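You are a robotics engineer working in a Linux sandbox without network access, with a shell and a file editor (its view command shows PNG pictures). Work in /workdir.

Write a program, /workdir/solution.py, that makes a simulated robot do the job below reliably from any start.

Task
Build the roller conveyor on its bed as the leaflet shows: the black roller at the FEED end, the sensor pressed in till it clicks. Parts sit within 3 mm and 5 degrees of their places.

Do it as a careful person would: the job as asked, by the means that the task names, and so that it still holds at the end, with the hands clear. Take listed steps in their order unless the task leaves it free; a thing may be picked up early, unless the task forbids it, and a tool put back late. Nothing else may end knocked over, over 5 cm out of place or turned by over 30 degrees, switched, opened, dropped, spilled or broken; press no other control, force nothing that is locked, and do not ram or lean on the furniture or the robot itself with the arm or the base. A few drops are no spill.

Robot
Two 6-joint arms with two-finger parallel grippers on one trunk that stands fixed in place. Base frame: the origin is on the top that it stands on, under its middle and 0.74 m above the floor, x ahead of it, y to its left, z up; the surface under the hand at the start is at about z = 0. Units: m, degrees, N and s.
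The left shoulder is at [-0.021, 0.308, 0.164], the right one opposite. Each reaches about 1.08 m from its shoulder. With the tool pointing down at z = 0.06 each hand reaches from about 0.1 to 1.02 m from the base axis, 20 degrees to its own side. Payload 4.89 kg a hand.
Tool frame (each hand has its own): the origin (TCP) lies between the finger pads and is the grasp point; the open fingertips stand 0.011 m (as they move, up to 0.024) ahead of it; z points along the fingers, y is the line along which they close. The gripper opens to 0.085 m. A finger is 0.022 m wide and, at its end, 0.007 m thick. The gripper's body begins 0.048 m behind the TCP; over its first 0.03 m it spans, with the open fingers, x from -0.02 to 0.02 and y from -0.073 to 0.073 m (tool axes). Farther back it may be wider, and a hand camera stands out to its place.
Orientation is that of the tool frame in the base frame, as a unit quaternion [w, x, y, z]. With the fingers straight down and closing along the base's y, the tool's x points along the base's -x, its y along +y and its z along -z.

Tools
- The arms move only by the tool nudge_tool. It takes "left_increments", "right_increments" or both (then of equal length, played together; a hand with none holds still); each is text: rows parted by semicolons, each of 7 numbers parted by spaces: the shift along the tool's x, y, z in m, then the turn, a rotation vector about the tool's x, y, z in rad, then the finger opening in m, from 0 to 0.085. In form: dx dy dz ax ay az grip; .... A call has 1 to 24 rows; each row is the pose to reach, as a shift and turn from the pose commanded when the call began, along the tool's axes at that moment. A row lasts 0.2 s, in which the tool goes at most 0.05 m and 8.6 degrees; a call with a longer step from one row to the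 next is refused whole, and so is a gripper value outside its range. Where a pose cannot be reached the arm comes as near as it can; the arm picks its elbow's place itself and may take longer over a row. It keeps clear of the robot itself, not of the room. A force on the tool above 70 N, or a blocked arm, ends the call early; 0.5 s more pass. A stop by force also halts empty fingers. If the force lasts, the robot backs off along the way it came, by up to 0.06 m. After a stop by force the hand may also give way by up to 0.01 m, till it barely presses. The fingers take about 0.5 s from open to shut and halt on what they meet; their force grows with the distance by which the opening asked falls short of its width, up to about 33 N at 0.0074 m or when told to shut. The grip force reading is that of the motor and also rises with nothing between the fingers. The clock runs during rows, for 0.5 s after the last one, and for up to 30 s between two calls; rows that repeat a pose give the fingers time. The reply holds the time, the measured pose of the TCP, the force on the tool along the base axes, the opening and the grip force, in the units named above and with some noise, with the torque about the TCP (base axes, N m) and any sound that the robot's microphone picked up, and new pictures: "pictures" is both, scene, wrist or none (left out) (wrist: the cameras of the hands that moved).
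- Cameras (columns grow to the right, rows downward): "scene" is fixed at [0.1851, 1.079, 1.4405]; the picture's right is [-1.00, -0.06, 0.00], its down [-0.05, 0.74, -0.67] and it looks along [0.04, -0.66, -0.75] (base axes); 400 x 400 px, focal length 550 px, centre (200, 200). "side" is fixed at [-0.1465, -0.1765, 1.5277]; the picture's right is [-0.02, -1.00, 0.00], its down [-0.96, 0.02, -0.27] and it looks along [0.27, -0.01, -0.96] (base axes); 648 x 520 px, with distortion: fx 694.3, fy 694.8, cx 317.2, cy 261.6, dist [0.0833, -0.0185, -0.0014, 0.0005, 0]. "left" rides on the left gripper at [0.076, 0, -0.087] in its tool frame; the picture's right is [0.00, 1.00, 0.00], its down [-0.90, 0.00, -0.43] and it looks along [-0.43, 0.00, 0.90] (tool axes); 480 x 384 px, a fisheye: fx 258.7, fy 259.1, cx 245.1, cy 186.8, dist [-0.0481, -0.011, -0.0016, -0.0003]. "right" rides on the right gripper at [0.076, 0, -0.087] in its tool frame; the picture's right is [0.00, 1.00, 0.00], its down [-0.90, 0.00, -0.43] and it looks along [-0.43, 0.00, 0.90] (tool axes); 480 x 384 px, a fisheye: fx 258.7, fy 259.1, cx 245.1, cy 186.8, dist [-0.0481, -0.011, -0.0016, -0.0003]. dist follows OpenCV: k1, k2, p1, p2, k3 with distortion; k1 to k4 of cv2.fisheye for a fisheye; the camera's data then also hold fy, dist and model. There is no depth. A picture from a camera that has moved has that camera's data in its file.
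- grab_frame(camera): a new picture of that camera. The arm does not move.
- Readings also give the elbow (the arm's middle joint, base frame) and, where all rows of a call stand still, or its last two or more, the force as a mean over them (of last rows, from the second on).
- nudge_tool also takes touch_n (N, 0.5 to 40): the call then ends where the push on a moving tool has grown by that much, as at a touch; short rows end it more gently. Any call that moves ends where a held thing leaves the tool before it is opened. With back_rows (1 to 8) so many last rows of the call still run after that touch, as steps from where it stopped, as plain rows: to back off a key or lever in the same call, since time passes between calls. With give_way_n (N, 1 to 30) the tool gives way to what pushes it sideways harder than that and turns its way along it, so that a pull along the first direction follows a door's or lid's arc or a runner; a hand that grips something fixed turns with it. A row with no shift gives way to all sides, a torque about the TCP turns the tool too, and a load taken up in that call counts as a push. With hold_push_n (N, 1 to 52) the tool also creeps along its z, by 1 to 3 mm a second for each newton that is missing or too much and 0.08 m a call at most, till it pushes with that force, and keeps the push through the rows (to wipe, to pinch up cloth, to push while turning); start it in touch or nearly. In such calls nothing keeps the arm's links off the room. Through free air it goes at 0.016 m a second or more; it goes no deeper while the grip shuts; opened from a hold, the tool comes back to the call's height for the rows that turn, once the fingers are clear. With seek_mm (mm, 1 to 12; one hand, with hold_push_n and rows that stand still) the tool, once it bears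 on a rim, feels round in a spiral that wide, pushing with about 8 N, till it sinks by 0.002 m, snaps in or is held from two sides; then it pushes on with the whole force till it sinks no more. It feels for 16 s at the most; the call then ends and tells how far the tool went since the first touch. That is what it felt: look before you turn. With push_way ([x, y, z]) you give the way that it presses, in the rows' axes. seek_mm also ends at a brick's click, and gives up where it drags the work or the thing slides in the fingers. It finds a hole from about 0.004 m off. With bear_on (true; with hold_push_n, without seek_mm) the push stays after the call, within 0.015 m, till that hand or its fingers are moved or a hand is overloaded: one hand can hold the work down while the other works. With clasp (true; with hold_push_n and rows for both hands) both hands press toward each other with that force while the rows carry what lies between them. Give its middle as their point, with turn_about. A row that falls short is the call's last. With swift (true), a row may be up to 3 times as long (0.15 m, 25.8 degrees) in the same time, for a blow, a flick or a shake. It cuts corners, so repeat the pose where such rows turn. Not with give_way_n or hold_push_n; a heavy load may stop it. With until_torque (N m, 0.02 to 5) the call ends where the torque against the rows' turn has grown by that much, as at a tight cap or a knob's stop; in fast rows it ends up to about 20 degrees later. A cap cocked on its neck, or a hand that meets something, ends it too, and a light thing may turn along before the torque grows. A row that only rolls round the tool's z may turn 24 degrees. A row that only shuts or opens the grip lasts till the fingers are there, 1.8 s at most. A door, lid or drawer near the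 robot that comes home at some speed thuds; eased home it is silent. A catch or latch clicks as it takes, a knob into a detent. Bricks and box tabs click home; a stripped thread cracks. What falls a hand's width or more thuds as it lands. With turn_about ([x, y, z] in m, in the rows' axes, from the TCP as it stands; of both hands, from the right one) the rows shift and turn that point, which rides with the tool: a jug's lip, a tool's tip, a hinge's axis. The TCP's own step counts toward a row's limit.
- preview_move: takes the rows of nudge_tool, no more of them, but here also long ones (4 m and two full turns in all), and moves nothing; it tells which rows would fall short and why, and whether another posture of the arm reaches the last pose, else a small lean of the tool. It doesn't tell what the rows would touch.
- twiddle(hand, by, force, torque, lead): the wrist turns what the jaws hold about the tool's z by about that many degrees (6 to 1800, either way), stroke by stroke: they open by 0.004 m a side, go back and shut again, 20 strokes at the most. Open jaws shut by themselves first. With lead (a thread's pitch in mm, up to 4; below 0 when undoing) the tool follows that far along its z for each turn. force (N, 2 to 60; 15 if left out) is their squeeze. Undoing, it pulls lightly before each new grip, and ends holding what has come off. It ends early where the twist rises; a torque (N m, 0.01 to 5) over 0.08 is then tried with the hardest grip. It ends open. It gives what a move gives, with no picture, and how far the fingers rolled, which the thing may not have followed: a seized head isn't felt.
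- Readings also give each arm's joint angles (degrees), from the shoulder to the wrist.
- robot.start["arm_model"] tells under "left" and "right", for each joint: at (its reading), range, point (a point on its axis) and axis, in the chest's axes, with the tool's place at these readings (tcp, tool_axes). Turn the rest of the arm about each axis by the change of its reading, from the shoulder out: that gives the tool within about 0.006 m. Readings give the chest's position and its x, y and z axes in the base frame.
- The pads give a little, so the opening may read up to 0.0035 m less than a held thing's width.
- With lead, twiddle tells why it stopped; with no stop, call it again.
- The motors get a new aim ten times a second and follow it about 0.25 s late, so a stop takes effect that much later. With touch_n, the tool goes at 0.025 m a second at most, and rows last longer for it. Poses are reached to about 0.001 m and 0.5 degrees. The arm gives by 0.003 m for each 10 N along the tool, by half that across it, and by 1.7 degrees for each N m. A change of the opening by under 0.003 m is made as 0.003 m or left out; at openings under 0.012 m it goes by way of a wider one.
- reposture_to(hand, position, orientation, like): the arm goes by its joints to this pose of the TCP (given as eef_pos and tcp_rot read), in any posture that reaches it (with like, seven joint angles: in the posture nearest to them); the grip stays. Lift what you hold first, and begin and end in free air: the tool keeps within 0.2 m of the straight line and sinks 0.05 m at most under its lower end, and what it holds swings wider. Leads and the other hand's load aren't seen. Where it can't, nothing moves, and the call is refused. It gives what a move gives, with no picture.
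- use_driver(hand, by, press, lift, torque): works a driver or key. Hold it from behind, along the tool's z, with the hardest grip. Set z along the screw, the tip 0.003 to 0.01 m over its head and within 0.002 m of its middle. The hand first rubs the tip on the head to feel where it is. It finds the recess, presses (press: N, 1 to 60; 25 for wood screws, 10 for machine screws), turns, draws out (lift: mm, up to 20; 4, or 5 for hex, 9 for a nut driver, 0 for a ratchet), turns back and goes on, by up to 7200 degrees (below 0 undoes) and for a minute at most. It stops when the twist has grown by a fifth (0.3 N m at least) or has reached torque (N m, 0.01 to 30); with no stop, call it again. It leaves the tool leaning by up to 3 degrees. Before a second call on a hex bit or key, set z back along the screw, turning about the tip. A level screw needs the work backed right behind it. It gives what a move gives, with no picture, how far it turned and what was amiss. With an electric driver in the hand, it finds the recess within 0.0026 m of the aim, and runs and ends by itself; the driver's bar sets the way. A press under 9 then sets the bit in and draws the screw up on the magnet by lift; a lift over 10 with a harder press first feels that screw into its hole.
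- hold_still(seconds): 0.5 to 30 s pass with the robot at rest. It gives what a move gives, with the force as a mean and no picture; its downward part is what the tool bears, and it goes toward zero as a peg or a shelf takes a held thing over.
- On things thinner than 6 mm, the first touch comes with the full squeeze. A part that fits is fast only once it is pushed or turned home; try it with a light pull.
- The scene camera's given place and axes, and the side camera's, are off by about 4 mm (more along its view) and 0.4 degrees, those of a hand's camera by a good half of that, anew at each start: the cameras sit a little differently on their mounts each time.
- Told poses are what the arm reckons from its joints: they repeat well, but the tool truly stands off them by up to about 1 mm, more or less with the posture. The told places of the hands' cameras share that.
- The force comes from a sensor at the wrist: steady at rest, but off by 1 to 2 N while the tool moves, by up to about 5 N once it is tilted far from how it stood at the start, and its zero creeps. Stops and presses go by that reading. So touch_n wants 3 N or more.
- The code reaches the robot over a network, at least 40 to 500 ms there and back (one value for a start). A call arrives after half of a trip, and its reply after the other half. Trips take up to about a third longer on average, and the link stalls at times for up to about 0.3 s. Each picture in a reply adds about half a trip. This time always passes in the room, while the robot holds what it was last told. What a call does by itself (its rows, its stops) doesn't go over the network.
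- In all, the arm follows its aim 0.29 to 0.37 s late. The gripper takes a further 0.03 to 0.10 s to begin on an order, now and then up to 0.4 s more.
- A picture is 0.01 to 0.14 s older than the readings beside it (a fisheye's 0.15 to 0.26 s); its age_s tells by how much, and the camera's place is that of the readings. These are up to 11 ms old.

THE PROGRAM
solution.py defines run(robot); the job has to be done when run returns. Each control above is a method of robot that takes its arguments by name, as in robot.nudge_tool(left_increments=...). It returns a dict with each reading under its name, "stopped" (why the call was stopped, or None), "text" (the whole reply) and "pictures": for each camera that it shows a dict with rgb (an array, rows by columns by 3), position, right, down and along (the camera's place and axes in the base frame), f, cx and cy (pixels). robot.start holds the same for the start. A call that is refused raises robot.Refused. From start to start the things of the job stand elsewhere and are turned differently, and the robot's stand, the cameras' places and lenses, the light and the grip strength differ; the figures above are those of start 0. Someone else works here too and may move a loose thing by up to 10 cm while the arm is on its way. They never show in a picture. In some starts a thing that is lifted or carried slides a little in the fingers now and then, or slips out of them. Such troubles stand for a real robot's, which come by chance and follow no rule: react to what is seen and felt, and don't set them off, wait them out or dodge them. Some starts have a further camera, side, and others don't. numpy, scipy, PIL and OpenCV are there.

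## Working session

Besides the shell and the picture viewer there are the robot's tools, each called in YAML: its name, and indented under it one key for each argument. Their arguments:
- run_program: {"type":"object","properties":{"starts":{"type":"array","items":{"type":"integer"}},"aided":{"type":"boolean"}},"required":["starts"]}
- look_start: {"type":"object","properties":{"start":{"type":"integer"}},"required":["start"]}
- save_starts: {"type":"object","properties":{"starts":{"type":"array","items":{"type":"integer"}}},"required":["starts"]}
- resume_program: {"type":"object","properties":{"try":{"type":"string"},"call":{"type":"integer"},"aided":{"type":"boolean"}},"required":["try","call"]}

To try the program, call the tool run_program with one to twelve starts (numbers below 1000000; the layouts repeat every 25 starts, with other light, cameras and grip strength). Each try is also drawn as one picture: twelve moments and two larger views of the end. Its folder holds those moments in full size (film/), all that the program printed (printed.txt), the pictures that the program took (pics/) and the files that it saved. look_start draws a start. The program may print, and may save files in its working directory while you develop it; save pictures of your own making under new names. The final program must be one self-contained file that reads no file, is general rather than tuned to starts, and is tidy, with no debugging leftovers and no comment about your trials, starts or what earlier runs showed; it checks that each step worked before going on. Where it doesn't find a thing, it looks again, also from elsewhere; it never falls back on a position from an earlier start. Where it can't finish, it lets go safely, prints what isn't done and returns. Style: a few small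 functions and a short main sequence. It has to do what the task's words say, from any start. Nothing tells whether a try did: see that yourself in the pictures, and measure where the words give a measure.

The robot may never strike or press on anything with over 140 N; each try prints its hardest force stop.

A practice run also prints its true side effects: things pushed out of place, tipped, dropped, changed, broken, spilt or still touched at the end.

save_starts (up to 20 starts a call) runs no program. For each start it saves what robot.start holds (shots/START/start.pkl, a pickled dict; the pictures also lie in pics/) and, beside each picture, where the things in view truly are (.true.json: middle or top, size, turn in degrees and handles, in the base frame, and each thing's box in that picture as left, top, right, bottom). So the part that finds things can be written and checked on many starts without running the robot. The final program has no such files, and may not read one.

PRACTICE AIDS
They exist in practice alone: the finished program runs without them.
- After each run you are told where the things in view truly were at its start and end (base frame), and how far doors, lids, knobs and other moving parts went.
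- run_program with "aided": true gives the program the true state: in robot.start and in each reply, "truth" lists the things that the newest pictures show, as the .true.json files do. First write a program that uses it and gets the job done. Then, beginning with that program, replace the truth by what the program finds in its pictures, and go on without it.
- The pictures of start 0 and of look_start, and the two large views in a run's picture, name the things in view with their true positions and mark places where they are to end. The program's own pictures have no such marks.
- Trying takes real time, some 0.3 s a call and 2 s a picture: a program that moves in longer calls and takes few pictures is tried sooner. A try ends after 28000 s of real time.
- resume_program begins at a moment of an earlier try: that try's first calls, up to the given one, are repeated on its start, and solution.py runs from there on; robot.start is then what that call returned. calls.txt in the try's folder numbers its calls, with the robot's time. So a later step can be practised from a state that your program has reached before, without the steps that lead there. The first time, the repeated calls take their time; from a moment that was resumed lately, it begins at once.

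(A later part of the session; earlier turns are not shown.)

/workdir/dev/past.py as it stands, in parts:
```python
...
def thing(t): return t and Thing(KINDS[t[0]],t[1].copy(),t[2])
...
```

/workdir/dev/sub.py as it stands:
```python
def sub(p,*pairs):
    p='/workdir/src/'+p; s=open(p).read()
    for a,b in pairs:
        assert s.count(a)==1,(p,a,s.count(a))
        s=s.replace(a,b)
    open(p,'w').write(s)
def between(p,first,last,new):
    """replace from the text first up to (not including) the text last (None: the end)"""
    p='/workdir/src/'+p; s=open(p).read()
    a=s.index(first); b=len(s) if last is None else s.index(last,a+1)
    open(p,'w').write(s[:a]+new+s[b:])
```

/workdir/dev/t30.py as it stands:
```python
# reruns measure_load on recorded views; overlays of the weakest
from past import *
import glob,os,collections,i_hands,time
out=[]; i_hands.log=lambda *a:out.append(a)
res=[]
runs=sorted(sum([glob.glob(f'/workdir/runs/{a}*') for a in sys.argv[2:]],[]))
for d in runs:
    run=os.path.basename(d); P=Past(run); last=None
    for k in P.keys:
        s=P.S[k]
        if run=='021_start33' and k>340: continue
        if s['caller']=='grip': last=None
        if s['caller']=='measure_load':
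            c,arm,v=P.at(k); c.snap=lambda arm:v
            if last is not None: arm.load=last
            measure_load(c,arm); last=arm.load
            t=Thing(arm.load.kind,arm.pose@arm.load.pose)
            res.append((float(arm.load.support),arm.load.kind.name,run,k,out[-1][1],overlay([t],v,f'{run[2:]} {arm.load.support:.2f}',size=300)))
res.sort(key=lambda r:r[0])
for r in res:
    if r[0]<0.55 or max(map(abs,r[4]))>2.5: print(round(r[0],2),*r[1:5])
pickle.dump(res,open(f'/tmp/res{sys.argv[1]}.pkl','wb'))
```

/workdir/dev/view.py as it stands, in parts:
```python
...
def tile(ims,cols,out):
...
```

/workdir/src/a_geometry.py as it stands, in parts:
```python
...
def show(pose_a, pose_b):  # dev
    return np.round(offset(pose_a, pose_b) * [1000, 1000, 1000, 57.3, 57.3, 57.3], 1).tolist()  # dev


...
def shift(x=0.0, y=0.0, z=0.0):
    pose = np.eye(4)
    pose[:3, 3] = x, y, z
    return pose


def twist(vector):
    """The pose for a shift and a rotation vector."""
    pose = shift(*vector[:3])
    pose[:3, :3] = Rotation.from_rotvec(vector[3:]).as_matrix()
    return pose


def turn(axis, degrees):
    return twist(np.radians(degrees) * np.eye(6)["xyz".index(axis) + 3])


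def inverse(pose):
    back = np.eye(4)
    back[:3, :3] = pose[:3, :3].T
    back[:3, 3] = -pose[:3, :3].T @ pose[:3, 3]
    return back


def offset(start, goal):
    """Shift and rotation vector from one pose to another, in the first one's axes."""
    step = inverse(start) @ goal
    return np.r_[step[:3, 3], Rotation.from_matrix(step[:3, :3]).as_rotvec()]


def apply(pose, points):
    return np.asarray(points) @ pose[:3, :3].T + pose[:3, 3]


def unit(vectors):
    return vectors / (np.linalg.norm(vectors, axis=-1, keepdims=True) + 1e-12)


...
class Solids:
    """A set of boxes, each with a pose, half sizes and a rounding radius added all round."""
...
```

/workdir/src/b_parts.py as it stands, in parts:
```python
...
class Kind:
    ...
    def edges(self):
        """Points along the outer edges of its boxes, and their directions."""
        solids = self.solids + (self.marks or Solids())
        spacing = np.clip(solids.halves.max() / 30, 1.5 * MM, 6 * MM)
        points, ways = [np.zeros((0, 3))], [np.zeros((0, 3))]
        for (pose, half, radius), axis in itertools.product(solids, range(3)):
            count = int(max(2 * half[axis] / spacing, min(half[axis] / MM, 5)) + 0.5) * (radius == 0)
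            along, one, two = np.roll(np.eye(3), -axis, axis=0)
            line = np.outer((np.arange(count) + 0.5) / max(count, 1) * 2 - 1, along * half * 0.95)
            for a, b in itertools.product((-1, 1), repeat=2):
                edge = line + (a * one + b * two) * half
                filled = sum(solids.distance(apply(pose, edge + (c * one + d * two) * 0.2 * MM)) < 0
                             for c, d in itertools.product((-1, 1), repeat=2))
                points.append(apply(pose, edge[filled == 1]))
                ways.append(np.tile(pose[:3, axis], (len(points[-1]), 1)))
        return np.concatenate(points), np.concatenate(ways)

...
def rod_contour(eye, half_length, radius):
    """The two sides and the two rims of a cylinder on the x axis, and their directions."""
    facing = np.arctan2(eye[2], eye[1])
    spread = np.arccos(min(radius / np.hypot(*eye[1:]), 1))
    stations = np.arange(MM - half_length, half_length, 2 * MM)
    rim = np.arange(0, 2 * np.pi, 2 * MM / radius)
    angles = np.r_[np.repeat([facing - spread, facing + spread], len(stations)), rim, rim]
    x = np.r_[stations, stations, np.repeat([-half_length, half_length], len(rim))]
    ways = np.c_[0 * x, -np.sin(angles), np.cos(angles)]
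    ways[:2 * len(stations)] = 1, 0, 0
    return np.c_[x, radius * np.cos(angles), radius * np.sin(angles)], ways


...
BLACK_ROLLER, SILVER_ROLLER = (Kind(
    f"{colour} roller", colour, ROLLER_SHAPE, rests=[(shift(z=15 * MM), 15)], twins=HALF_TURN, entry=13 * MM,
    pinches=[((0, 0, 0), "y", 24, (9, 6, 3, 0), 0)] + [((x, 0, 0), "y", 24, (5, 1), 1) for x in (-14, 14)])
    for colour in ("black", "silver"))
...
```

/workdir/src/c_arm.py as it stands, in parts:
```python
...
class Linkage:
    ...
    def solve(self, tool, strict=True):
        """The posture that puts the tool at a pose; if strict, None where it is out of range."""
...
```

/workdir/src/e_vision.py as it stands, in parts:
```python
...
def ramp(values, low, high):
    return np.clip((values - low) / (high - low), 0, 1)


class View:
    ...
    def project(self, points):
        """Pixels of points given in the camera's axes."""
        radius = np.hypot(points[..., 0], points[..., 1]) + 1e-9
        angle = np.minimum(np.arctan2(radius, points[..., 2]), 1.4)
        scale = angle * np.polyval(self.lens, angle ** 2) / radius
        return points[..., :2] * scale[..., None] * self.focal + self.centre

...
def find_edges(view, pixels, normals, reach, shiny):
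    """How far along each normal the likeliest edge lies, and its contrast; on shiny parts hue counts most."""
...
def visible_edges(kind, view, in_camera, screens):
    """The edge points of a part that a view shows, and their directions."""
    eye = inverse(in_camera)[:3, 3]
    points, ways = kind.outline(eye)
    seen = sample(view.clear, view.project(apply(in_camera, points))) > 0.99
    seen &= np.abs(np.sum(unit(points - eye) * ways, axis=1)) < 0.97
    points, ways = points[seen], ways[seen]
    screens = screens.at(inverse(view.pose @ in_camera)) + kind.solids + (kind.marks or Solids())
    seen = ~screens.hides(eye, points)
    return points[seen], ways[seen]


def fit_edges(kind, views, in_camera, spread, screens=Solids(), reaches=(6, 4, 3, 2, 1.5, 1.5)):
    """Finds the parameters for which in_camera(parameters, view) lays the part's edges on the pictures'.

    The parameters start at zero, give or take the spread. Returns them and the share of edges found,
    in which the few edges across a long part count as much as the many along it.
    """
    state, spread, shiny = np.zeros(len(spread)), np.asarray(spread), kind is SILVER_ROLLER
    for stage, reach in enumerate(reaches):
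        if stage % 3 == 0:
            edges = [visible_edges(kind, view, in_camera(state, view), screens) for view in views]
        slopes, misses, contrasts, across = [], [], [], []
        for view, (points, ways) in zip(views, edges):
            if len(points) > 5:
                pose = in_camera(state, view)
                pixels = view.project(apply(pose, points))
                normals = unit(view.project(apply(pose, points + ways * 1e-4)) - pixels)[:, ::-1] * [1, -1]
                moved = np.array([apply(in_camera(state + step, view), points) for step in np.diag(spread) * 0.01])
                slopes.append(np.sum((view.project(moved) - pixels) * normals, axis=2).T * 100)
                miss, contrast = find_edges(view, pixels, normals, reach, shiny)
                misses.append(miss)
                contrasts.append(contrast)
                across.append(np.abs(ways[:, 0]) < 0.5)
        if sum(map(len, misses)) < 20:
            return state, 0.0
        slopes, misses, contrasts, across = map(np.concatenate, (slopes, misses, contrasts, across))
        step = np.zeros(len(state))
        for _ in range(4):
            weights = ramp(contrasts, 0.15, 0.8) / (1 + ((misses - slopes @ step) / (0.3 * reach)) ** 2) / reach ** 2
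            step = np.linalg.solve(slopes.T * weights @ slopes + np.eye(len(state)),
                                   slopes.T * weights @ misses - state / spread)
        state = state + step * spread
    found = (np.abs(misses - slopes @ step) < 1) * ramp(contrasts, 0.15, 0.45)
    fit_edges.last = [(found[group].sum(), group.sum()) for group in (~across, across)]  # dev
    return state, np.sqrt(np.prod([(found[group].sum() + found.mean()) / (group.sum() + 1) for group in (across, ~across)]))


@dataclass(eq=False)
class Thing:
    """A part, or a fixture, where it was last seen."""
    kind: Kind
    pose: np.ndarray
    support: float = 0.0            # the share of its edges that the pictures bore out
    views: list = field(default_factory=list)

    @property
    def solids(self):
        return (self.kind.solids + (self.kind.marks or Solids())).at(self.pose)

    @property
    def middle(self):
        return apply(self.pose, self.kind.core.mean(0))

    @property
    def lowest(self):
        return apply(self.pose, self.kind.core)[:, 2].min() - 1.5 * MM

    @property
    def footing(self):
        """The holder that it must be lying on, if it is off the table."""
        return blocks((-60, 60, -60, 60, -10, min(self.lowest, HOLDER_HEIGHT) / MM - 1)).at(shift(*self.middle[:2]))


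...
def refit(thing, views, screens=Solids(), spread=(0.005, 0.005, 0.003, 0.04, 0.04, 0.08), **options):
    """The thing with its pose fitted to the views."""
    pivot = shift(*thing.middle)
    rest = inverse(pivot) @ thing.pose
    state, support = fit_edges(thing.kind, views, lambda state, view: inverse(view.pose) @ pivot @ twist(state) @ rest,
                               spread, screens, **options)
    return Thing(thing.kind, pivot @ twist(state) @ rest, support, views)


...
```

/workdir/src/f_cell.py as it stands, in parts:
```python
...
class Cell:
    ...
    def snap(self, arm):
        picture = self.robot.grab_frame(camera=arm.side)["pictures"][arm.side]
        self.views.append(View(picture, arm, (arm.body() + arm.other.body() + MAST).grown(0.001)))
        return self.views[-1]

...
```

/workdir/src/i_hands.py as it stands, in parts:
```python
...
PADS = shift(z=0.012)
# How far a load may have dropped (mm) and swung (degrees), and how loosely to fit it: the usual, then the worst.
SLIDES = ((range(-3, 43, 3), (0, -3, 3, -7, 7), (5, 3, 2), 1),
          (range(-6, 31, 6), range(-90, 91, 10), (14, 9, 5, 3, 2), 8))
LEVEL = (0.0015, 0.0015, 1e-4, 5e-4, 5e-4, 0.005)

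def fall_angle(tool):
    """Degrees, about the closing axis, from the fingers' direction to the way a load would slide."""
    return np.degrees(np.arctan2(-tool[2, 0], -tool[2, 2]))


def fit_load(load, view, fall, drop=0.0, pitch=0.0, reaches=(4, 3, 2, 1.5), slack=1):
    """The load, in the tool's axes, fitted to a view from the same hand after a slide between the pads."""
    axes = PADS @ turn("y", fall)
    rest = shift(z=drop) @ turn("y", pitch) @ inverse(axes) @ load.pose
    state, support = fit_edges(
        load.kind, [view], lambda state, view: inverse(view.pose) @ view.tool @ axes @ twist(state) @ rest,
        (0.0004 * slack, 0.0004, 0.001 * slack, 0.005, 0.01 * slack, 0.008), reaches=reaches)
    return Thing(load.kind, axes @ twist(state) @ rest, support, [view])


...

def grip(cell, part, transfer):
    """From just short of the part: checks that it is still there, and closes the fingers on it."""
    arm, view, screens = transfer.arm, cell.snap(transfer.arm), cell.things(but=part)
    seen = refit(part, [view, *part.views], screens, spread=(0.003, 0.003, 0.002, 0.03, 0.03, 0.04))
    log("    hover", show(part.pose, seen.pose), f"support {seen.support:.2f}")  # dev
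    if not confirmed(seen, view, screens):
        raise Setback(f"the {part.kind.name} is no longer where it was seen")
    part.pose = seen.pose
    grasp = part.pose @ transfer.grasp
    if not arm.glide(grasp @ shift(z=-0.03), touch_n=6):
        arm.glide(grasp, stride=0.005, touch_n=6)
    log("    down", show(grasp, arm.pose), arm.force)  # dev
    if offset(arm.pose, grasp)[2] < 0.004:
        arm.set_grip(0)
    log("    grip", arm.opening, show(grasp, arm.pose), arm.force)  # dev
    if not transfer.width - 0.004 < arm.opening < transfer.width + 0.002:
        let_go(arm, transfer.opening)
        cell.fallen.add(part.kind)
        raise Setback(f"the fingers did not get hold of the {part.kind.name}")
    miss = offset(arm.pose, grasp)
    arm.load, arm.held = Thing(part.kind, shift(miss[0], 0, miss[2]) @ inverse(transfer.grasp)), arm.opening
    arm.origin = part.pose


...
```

View /workdir/dev/v.png

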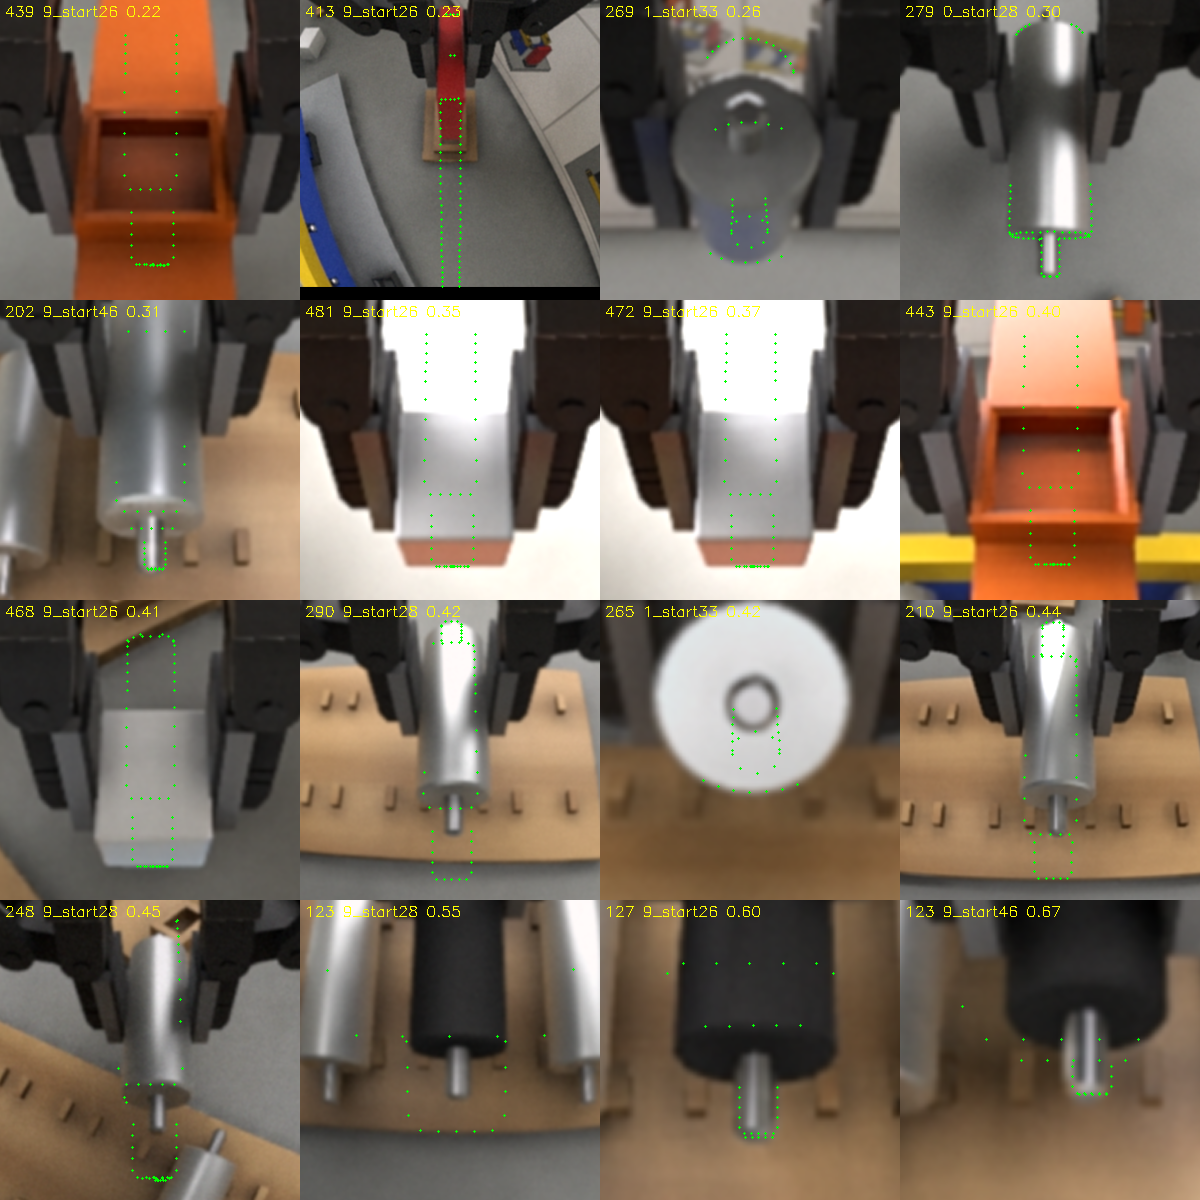

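```bash
cd /workdir && cat > /tmp/e.py <<'EOF'
import sys; sys.path.insert(0,'/workdir/dev')
from sub import *
between('e_vision.py','def fit_edges(','@dataclass(eq=False)\nclass Thing','''def fit_edges(kind, views, in_camera, spread, screens=Solids(), reaches=(6, 4, 3, 2, 1.5, 1.5)):
    """Finds the parameters for which in_camera(parameters, view) lays the part's edges on the pictures'.

    The parameters start at zero, give or take the spread. Returns them; the share of edges found, in which
    the few across a long part count as much as the many along it; and the pixels of edge found, less those missed.
    """
    state, spread, shiny = np.zeros(len(spread)), np.asarray(spread), kind is SILVER_ROLLER
    for stage, reach in enumerate(reaches):
        if stage % 3 == 0:
            edges = [visible_edges(kind, view, in_camera(state, view), screens) for view in views]
        rows = []
        for view, (points, ways) in zip(views, edges):
            if len(points) > 5:
                pose = in_camera(state, view)
                pixels = view.project(apply(pose, points))
                tangents = (view.project(apply(pose, points + ways * 0.05)) - pixels) / 0.05
                normals = unit(tangents)[:, ::-1] * [1, -1]
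                moved = np.array([apply(in_camera(state + step, view), points) for step in np.diag(spread) * 0.01])
                rows.append((np.sum((view.project(moved) - pixels) * normals, axis=2).T * 100,
                             *find_edges(view, pixels, normals, reach, shiny),
                             np.abs(unit(ways)[:, 0]) < 0.5, np.linalg.norm(tangents, axis=1)))
        if sum(len(row[0]) for row in rows) < 20:
            return state, 0.0, 0.0
        slopes, misses, contrasts, across, lengths = map(np.concatenate, zip(*rows))
        step = np.zeros(len(state))
        for _ in range(4):
            weights = ramp(contrasts, 0.15, 0.8) / (1 + ((misses - slopes @ step) / (0.3 * reach)) ** 2) / reach ** 2
            step = np.linalg.solve(slopes.T * weights @ slopes + np.eye(len(state)),
                                   slopes.T * weights @ misses - state / spread)
        state = state + step * spread
    misses, sharp = np.abs(misses - slopes @ step), ramp(contrasts, 0.15, 0.45)
    found = (misses < 1) * sharp
    shares = [(found[group].sum() + found.mean()) / (group.sum() + 1) for group in (across, ~across)]
    fit_edges.last = misses, sharp, contrasts, lengths, across  # dev
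    return state, np.sqrt(np.prod(shares)), lengths @ (sharp / (1 + (misses / 0.7) ** 2) - 0.3)


''')
sub('e_vision.py',
 ('''    seen &= np.abs(np.sum(unit(points - eye) * ways, axis=1)) < 0.97''','''    seen &= np.abs(np.sum(unit(points - eye) * unit(ways), axis=1)) < 0.97'''),
 ('''"""The edge points of a part that a view shows, and their directions."""''','''"""The edge points of a part that a view shows, and the piece of edge that each stands for."""'''),
 ('''    views: list = field(default_factory=list)
''','''    views: list = field(default_factory=list)
    evidence: float = 0.0           # and how many pixels of edge speak for it
'''),
 ('''    state, support = fit_edges(thing.kind, views, lambda state, view: inverse(view.pose) @ pivot @ twist(state) @ rest,
                               spread, screens, **options)
    return Thing(thing.kind, pivot @ twist(state) @ rest, support, views)
''','''    state, support, evidence = fit_edges(
        thing.kind, views, lambda state, view: inverse(view.pose) @ pivot @ twist(state) @ rest, spread, screens, **options)
    return Thing(thing.kind, pivot @ twist(state) @ rest, support, views, evidence)
'''))
sub('b_parts.py',
 ('"""Points along the outer edges of its boxes, and their directions."""','"""Points along the outer edges of its boxes, and the piece of edge that each stands for."""'),
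 ('ways.append(np.tile(pose[:3, axis], (len(points[-1]), 1)))','ways.append(np.tile(pose[:3, axis] * 2 * half[axis] / max(count, 1), (len(points[-1]), 1)))'),
 ('"""The two sides and the two rims of a cylinder on the x axis, and their directions."""','"""The two sides and the two rims of a cylinder on the x axis, in pieces of 2 mm."""'),
 ('return np.c_[x, radius * np.cos(angles), radius * np.sin(angles)], ways','return np.c_[x, radius * np.cos(angles), radius * np.sin(angles)], ways * 2 * MM'))
sub('f_cell.py',('state, support = fit_edges(','state, support, _ = fit_edges('))
between('i_hands.py','def fit_load(','def grip(','''def fit_load(load, view, fall, drop=0.0, pitch=0.0, reaches=(4, 3, 2, 1.5)):
    """The load, in the tool's axes, fitted to a view from the same hand after a slide between the pads."""
    axes = PADS @ turn("y", fall)
    rest = shift(z=drop) @ turn("y", pitch) @ inverse(axes) @ load.pose
    state, support, evidence = fit_edges(
        load.kind, [view], lambda state, view: inverse(view.pose) @ view.tool @ axes @ twist(state) @ rest,
        (0.0004, 0.0004, 0.001, 0.005, 0.01, 0.008), reaches=reaches)
    return Thing(load.kind, axes @ twist(state) @ rest, support, [view], evidence)


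def measure_load(cell, arm):
    """Finds, in a new picture, where the load sits in the fingers; the less change that takes, the likelier."""
    view, load = cell.snap(arm), arm.load
    falls = [fall_angle(arm.pose)]
    falls += [fall for fall in (fall_angle(last.tool) for last in load.views) if abs(fall - falls[0]) > 20]

    def merit(entry):
        fall, fit = entry
        slide = offset(PADS @ turn("y", fall), fit.pose @ inverse(load.pose) @ PADS @ turn("y", fall))
        doubt = (0.06 * ramp(np.linalg.norm(slide[:3]), 0.0005, 0.003) + 0.1 * ramp(-slide[2], 0.001, 0.004)
                 + 0.1 * ramp(abs(slide[4]), 0.01, 0.05))
        return (fit.evidence + 50) * (1 - doubt)

    fits = [(fall, fit_load(load, view, fall, drop * MM, pitch, (5, 3, 2)))
            for fall in falls for drop in range(-3, 43, 3) for pitch in (0, -3, 3, -7, 7, -12, 12, -18, 18)]
    fits = [(fall, fit_load(fit, view, fall, reaches=(3, 2, 1.5))) for fall, fit in sorted(fits, key=merit)[-8:]]
    arm.load = max((falls[0], fit_load(load, view, falls[0])), *fits, key=merit)[1]
    log("    in hand", show(PADS, arm.load.pose @ inverse(load.pose) @ PADS),  # dev
        f"support {arm.load.support:.2f} evidence {arm.load.evidence:.0f}")  # dev
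    return view


''')
between('i_hands.py','# How far a load may','LEVEL = (','')
EOF
python /tmp/e.py && cd dev && sed -i "s/if s\['caller'\]=='grip': last=None/if s['caller']!='measure_load': last=None/; s/print(round(r\[0\],2),\*r\[1:5\])/print(round(r[0],2),*r[1:5],r[6])/; s/size=300)))/size=300),out[-1][2][13:],arm.load.pose.copy()))/" t30.py
export OMP_NUM_THREADS=1 OPENBLAS_NUM_THREADS=1
(python t30.py a 021 > /tmp/a.txt) & (python t30.py b 019 020 > /tmp/b.txt); wait; cat /tmp/a.txt /tmp/b.txt
```

```text
0.0 silver roller 021_start33 265 [-1.4, -0.0, -2.6, 0.0, 18.0, -0.0] evidence 0
0.33 guide rail 021_start32 312 [-0.0, -0.1, -0.2, -0.1, -0.0, 0.3] evidence 236
0.45 silver roller 021_start28 302 [-0.1, 0.4, -0.8, -0.1, 2.9, 0.3] evidence 30
0.46 guide rail 021_start32 315 [-0.0, -0.0, -0.2, -0.0, 0.0, 0.0] evidence 213
0.48 end stop 021_start32 344 [0.0, 0.1, -0.0, 0.1, -0.1, -0.1] evidence 40
0.5 silver roller 021_start32 256 [0.0, 0.3, -0.8, 0.0, 2.8, -0.2] evidence 66
0.51 silver roller 021_start28 251 [-0.2, 0.2, 0.1, -0.0, 0.1, 0.0] evidence 62
0.53 silver roller 021_start39 241 [0.4, 0.1, 2.0, -0.0, -0.2, -0.1] evidence 46
0.56 end stop 021_start32 341 [-0.5, 0.5, 27.0, -0.1, 17.7, 0.2] evidence 41
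0.56 black roller 021_start33 127 [-1.0, 0.1, -3.3, -0.0, 0.0, 0.0] evidence 39
0.59 silver roller 021_start32 260 [0.1, -0.2, -0.2, -0.0, -3.2, 0.0] evidence 63
0.61 silver roller 021_start28 224 [-0.5, 0.3, -1.0, -0.0, 2.7, 0.3] evidence 69
0.63 silver roller 021_start33 269 [1.1, 0.2, 2.0, 0.0, 18.3, 0.1] evidence 30
0.66 sensor arch 021_start28 420 [3.6, -0.2, 1.4, 1.1, -0.3, 0.5] evidence 486
0.72 silver roller 021_start28 306 [-0.0, -0.0, 0.0, 0.0, -2.9, -0.2] evidence 84
0.72 end stop 021_start28 391 [-0.0, 0.1, 21.1, 0.1, 12.2, 0.0] evidence 69
0.73 black roller 021_start33 130 [0.0, 0.1, 1.0, -0.1, 2.6, -0.2] evidence 60
0.77 sensor arch 021_start32 369 [-0.1, -0.0, 0.4, 0.0, 2.7, 0.2] evidence 272
0.77 sensor 021_start39 436 [-6.4, -0.0, 9.5, -0.0, -0.3, 0.0] evidence 46
0.78 silver roller 021_start39 237 [-0.8, 0.1, -2.8, -0.0, 0.0, -0.0] evidence 85
0.95 side frame 021_start28 108 [-0.8, 0.1, 33.5, -0.0, -0.3, 0.0] evidence 272
1.0 sensor 021_start32 399 [-3.8, 0.0, 1.4, 0.0, -2.5, -0.0] evidence 59
1.0 guide rail 021_start39 320 [0.1, 0.1, -0.1, -0.1, 3.1, 0.2] evidence 270
1.0 sensor 021_start39 433 [-0.8, 0.1, -0.2, -0.1, 3.0, 0.1] evidence 77
0.19 guide rail 019_start26 385 [-0.2, 0.1, 0.3, -0.1, -0.3, 0.3] evidence 200
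0.21 silver roller 019_start28 324 [0.0, 0.1, 0.3, -0.0, 0.0, -0.0] evidence -31
0.22 guide rail 020_start46 404 [-0.0, 0.0, 0.0, 0.1, -0.1, -0.2] evidence 187
0.3 silver roller 020_start28 279 [0.0, -0.1, 0.1, 0.0, -18.0, -0.1] evidence -3
0.42 guide rail 020_start28 366 [0.1, -0.0, 0.2, 0.0, 0.1, -0.0] evidence 224
0.43 guide rail 020_start28 315 [-0.1, 0.0, -0.1, 0.0, 0.1, -0.0] evidence 165
0.46 silver roller 019_start28 226 [-0.5, 0.3, -0.6, -0.0, 0.3, 0.1] evidence 57
0.46 guide rail 020_start46 397 [-0.1, 0.2, 0.2, -0.0, -12.3, 0.1] evidence 186
0.49 end stop 020_start46 432 [-0.0, -0.5, -0.5, 0.1, -12.3, -0.3] evidence 18
0.5 silver roller 019_start28 248 [-0.4, 0.2, 0.2, -0.0, 0.2, 0.0] evidence 45
0.5 silver roller 020_start28 222 [-0.6, 0.3, -1.4, -0.0, -0.1, 0.3] evidence 69
0.52 guide rail 020_start46 394 [-0.0, -0.3, 0.3, -0.0, -0.1, 0.0] evidence 242
0.52 silver roller 020_start46 179 [-0.8, -0.1, -2.8, -0.0, 0.1, -0.1] evidence 51
0.53 silver roller 019_start46 206 [-0.2, -0.1, -0.2, 0.0, 0.1, -0.0] evidence 58
0.54 silver roller 019_start28 153 [-0.2, 0.2, -0.1, -0.0, -0.2, 0.1] evidence 52
0.55 guide rail 020_start28 312 [-0.3, 0.6, -0.2, 0.0, 3.1, 0.0] evidence 193
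0.58 end stop 020_start28 572 [4.1, 0.5, 7.6, 0.1, 11.9, 0.3] evidence 82
0.6 end stop 020_start46 429 [-0.5, -0.0, 27.0, 0.0, 17.8, 0.0] evidence 40
0.61 black roller 020_start46 121 [-0.8, -0.2, -2.6, -0.0, 0.1, -0.1] evidence 47
0.62 end stop 020_start28 475 [0.1, 0.3, 9.9, -0.0, 18.5, 0.2] evidence 58
0.62 silver roller 019_start28 251 [-0.3, 0.2, -1.2, -0.0, 2.7, -0.1] evidence 53
0.64 silver roller 020_start28 160 [-0.3, 0.3, 2.1, -0.0, -3.1, 0.2] evidence 80
0.64 silver roller 020_start46 239 [-0.9, 0.2, -3.0, 0.0, -0.1, 0.1] evidence 50
0.64 silver roller 020_start28 283 [-0.1, 0.5, -0.1, -0.1, 18.3, 0.1] evidence 47
0.65 silver roller 019_start26 187 [-0.3, 0.3, 1.5, -0.0, -3.5, 0.2] evidence 69
0.72 silver roller 019_start28 199 [-0.4, 0.5, -4.0, -0.0, 3.1, 0.1] evidence 66
0.73 silver roller 019_start26 241 [-0.3, -0.0, -1.1, 0.0, 2.6, -0.2] evidence 73
0.75 silver roller 019_start26 183 [-0.5, 0.1, -1.2, -0.0, 2.6, -0.0] evidence 82
0.76 silver roller 020_start28 193 [-0.1, 0.5, -0.5, -0.1, -2.7, 0.3] evidence 123
0.79 silver roller 019_start26 333 [-0.4, 0.1, -0.7, -0.0, 2.8, -0.1] evidence 141
0.81 sensor 019_start26 481 [-0.9, -0.0, -0.1, 0.0, 2.6, 0.0] evidence 50
0.81 sensor 020_start46 486 [-0.1, 0.1, 0.2, -0.0, -3.1, 0.0] evidence 46
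0.86 guide rail 019_start26 388 [-0.0, -0.0, -0.1, 0.4, -12.2, -0.8] evidence 161
0.86 sensor arch 019_start26 443 [-0.4, -0.1, 0.5, -0.0, 2.8, 0.2] evidence 262
0.91 side frame 020_start46 97 [0.0, -0.0, 3.5, 0.0, 0.4, 0.1] evidence 301
0.93 side frame 020_start46 94 [-0.2, -0.2, 22.5, 0.0, 0.4, -0.1] evidence 263
0.94 end stop 020_start28 501 [0.8, 0.6, 15.3, -0.0, -6.5, 0.3] evidence 55
0.97 sensor 019_start26 472 [-1.2, 0.0, 2.6, -0.0, -0.4, 0.0] evidence 54
1.0 guide rail 019_start26 359 [0.0, 0.2, -3.1, -0.0, 0.0, 0.1] evidence 256
```

```bash
cd /workdir && ls && wc -l src/*.py
```

```text
dev
pics
runs
shots
solution.py
src
start0
  211 src/a_geometry.py
  191 src/b_parts.py
  135 src/c_arm.py
  229 src/d_motion.py
  293 src/e_vision.py
  156 src/f_cell.py
  172 src/g_plan.py
  102 src/h_find.py
  211 src/i_hands.py
  136 src/j_job.py
 1836 total
```

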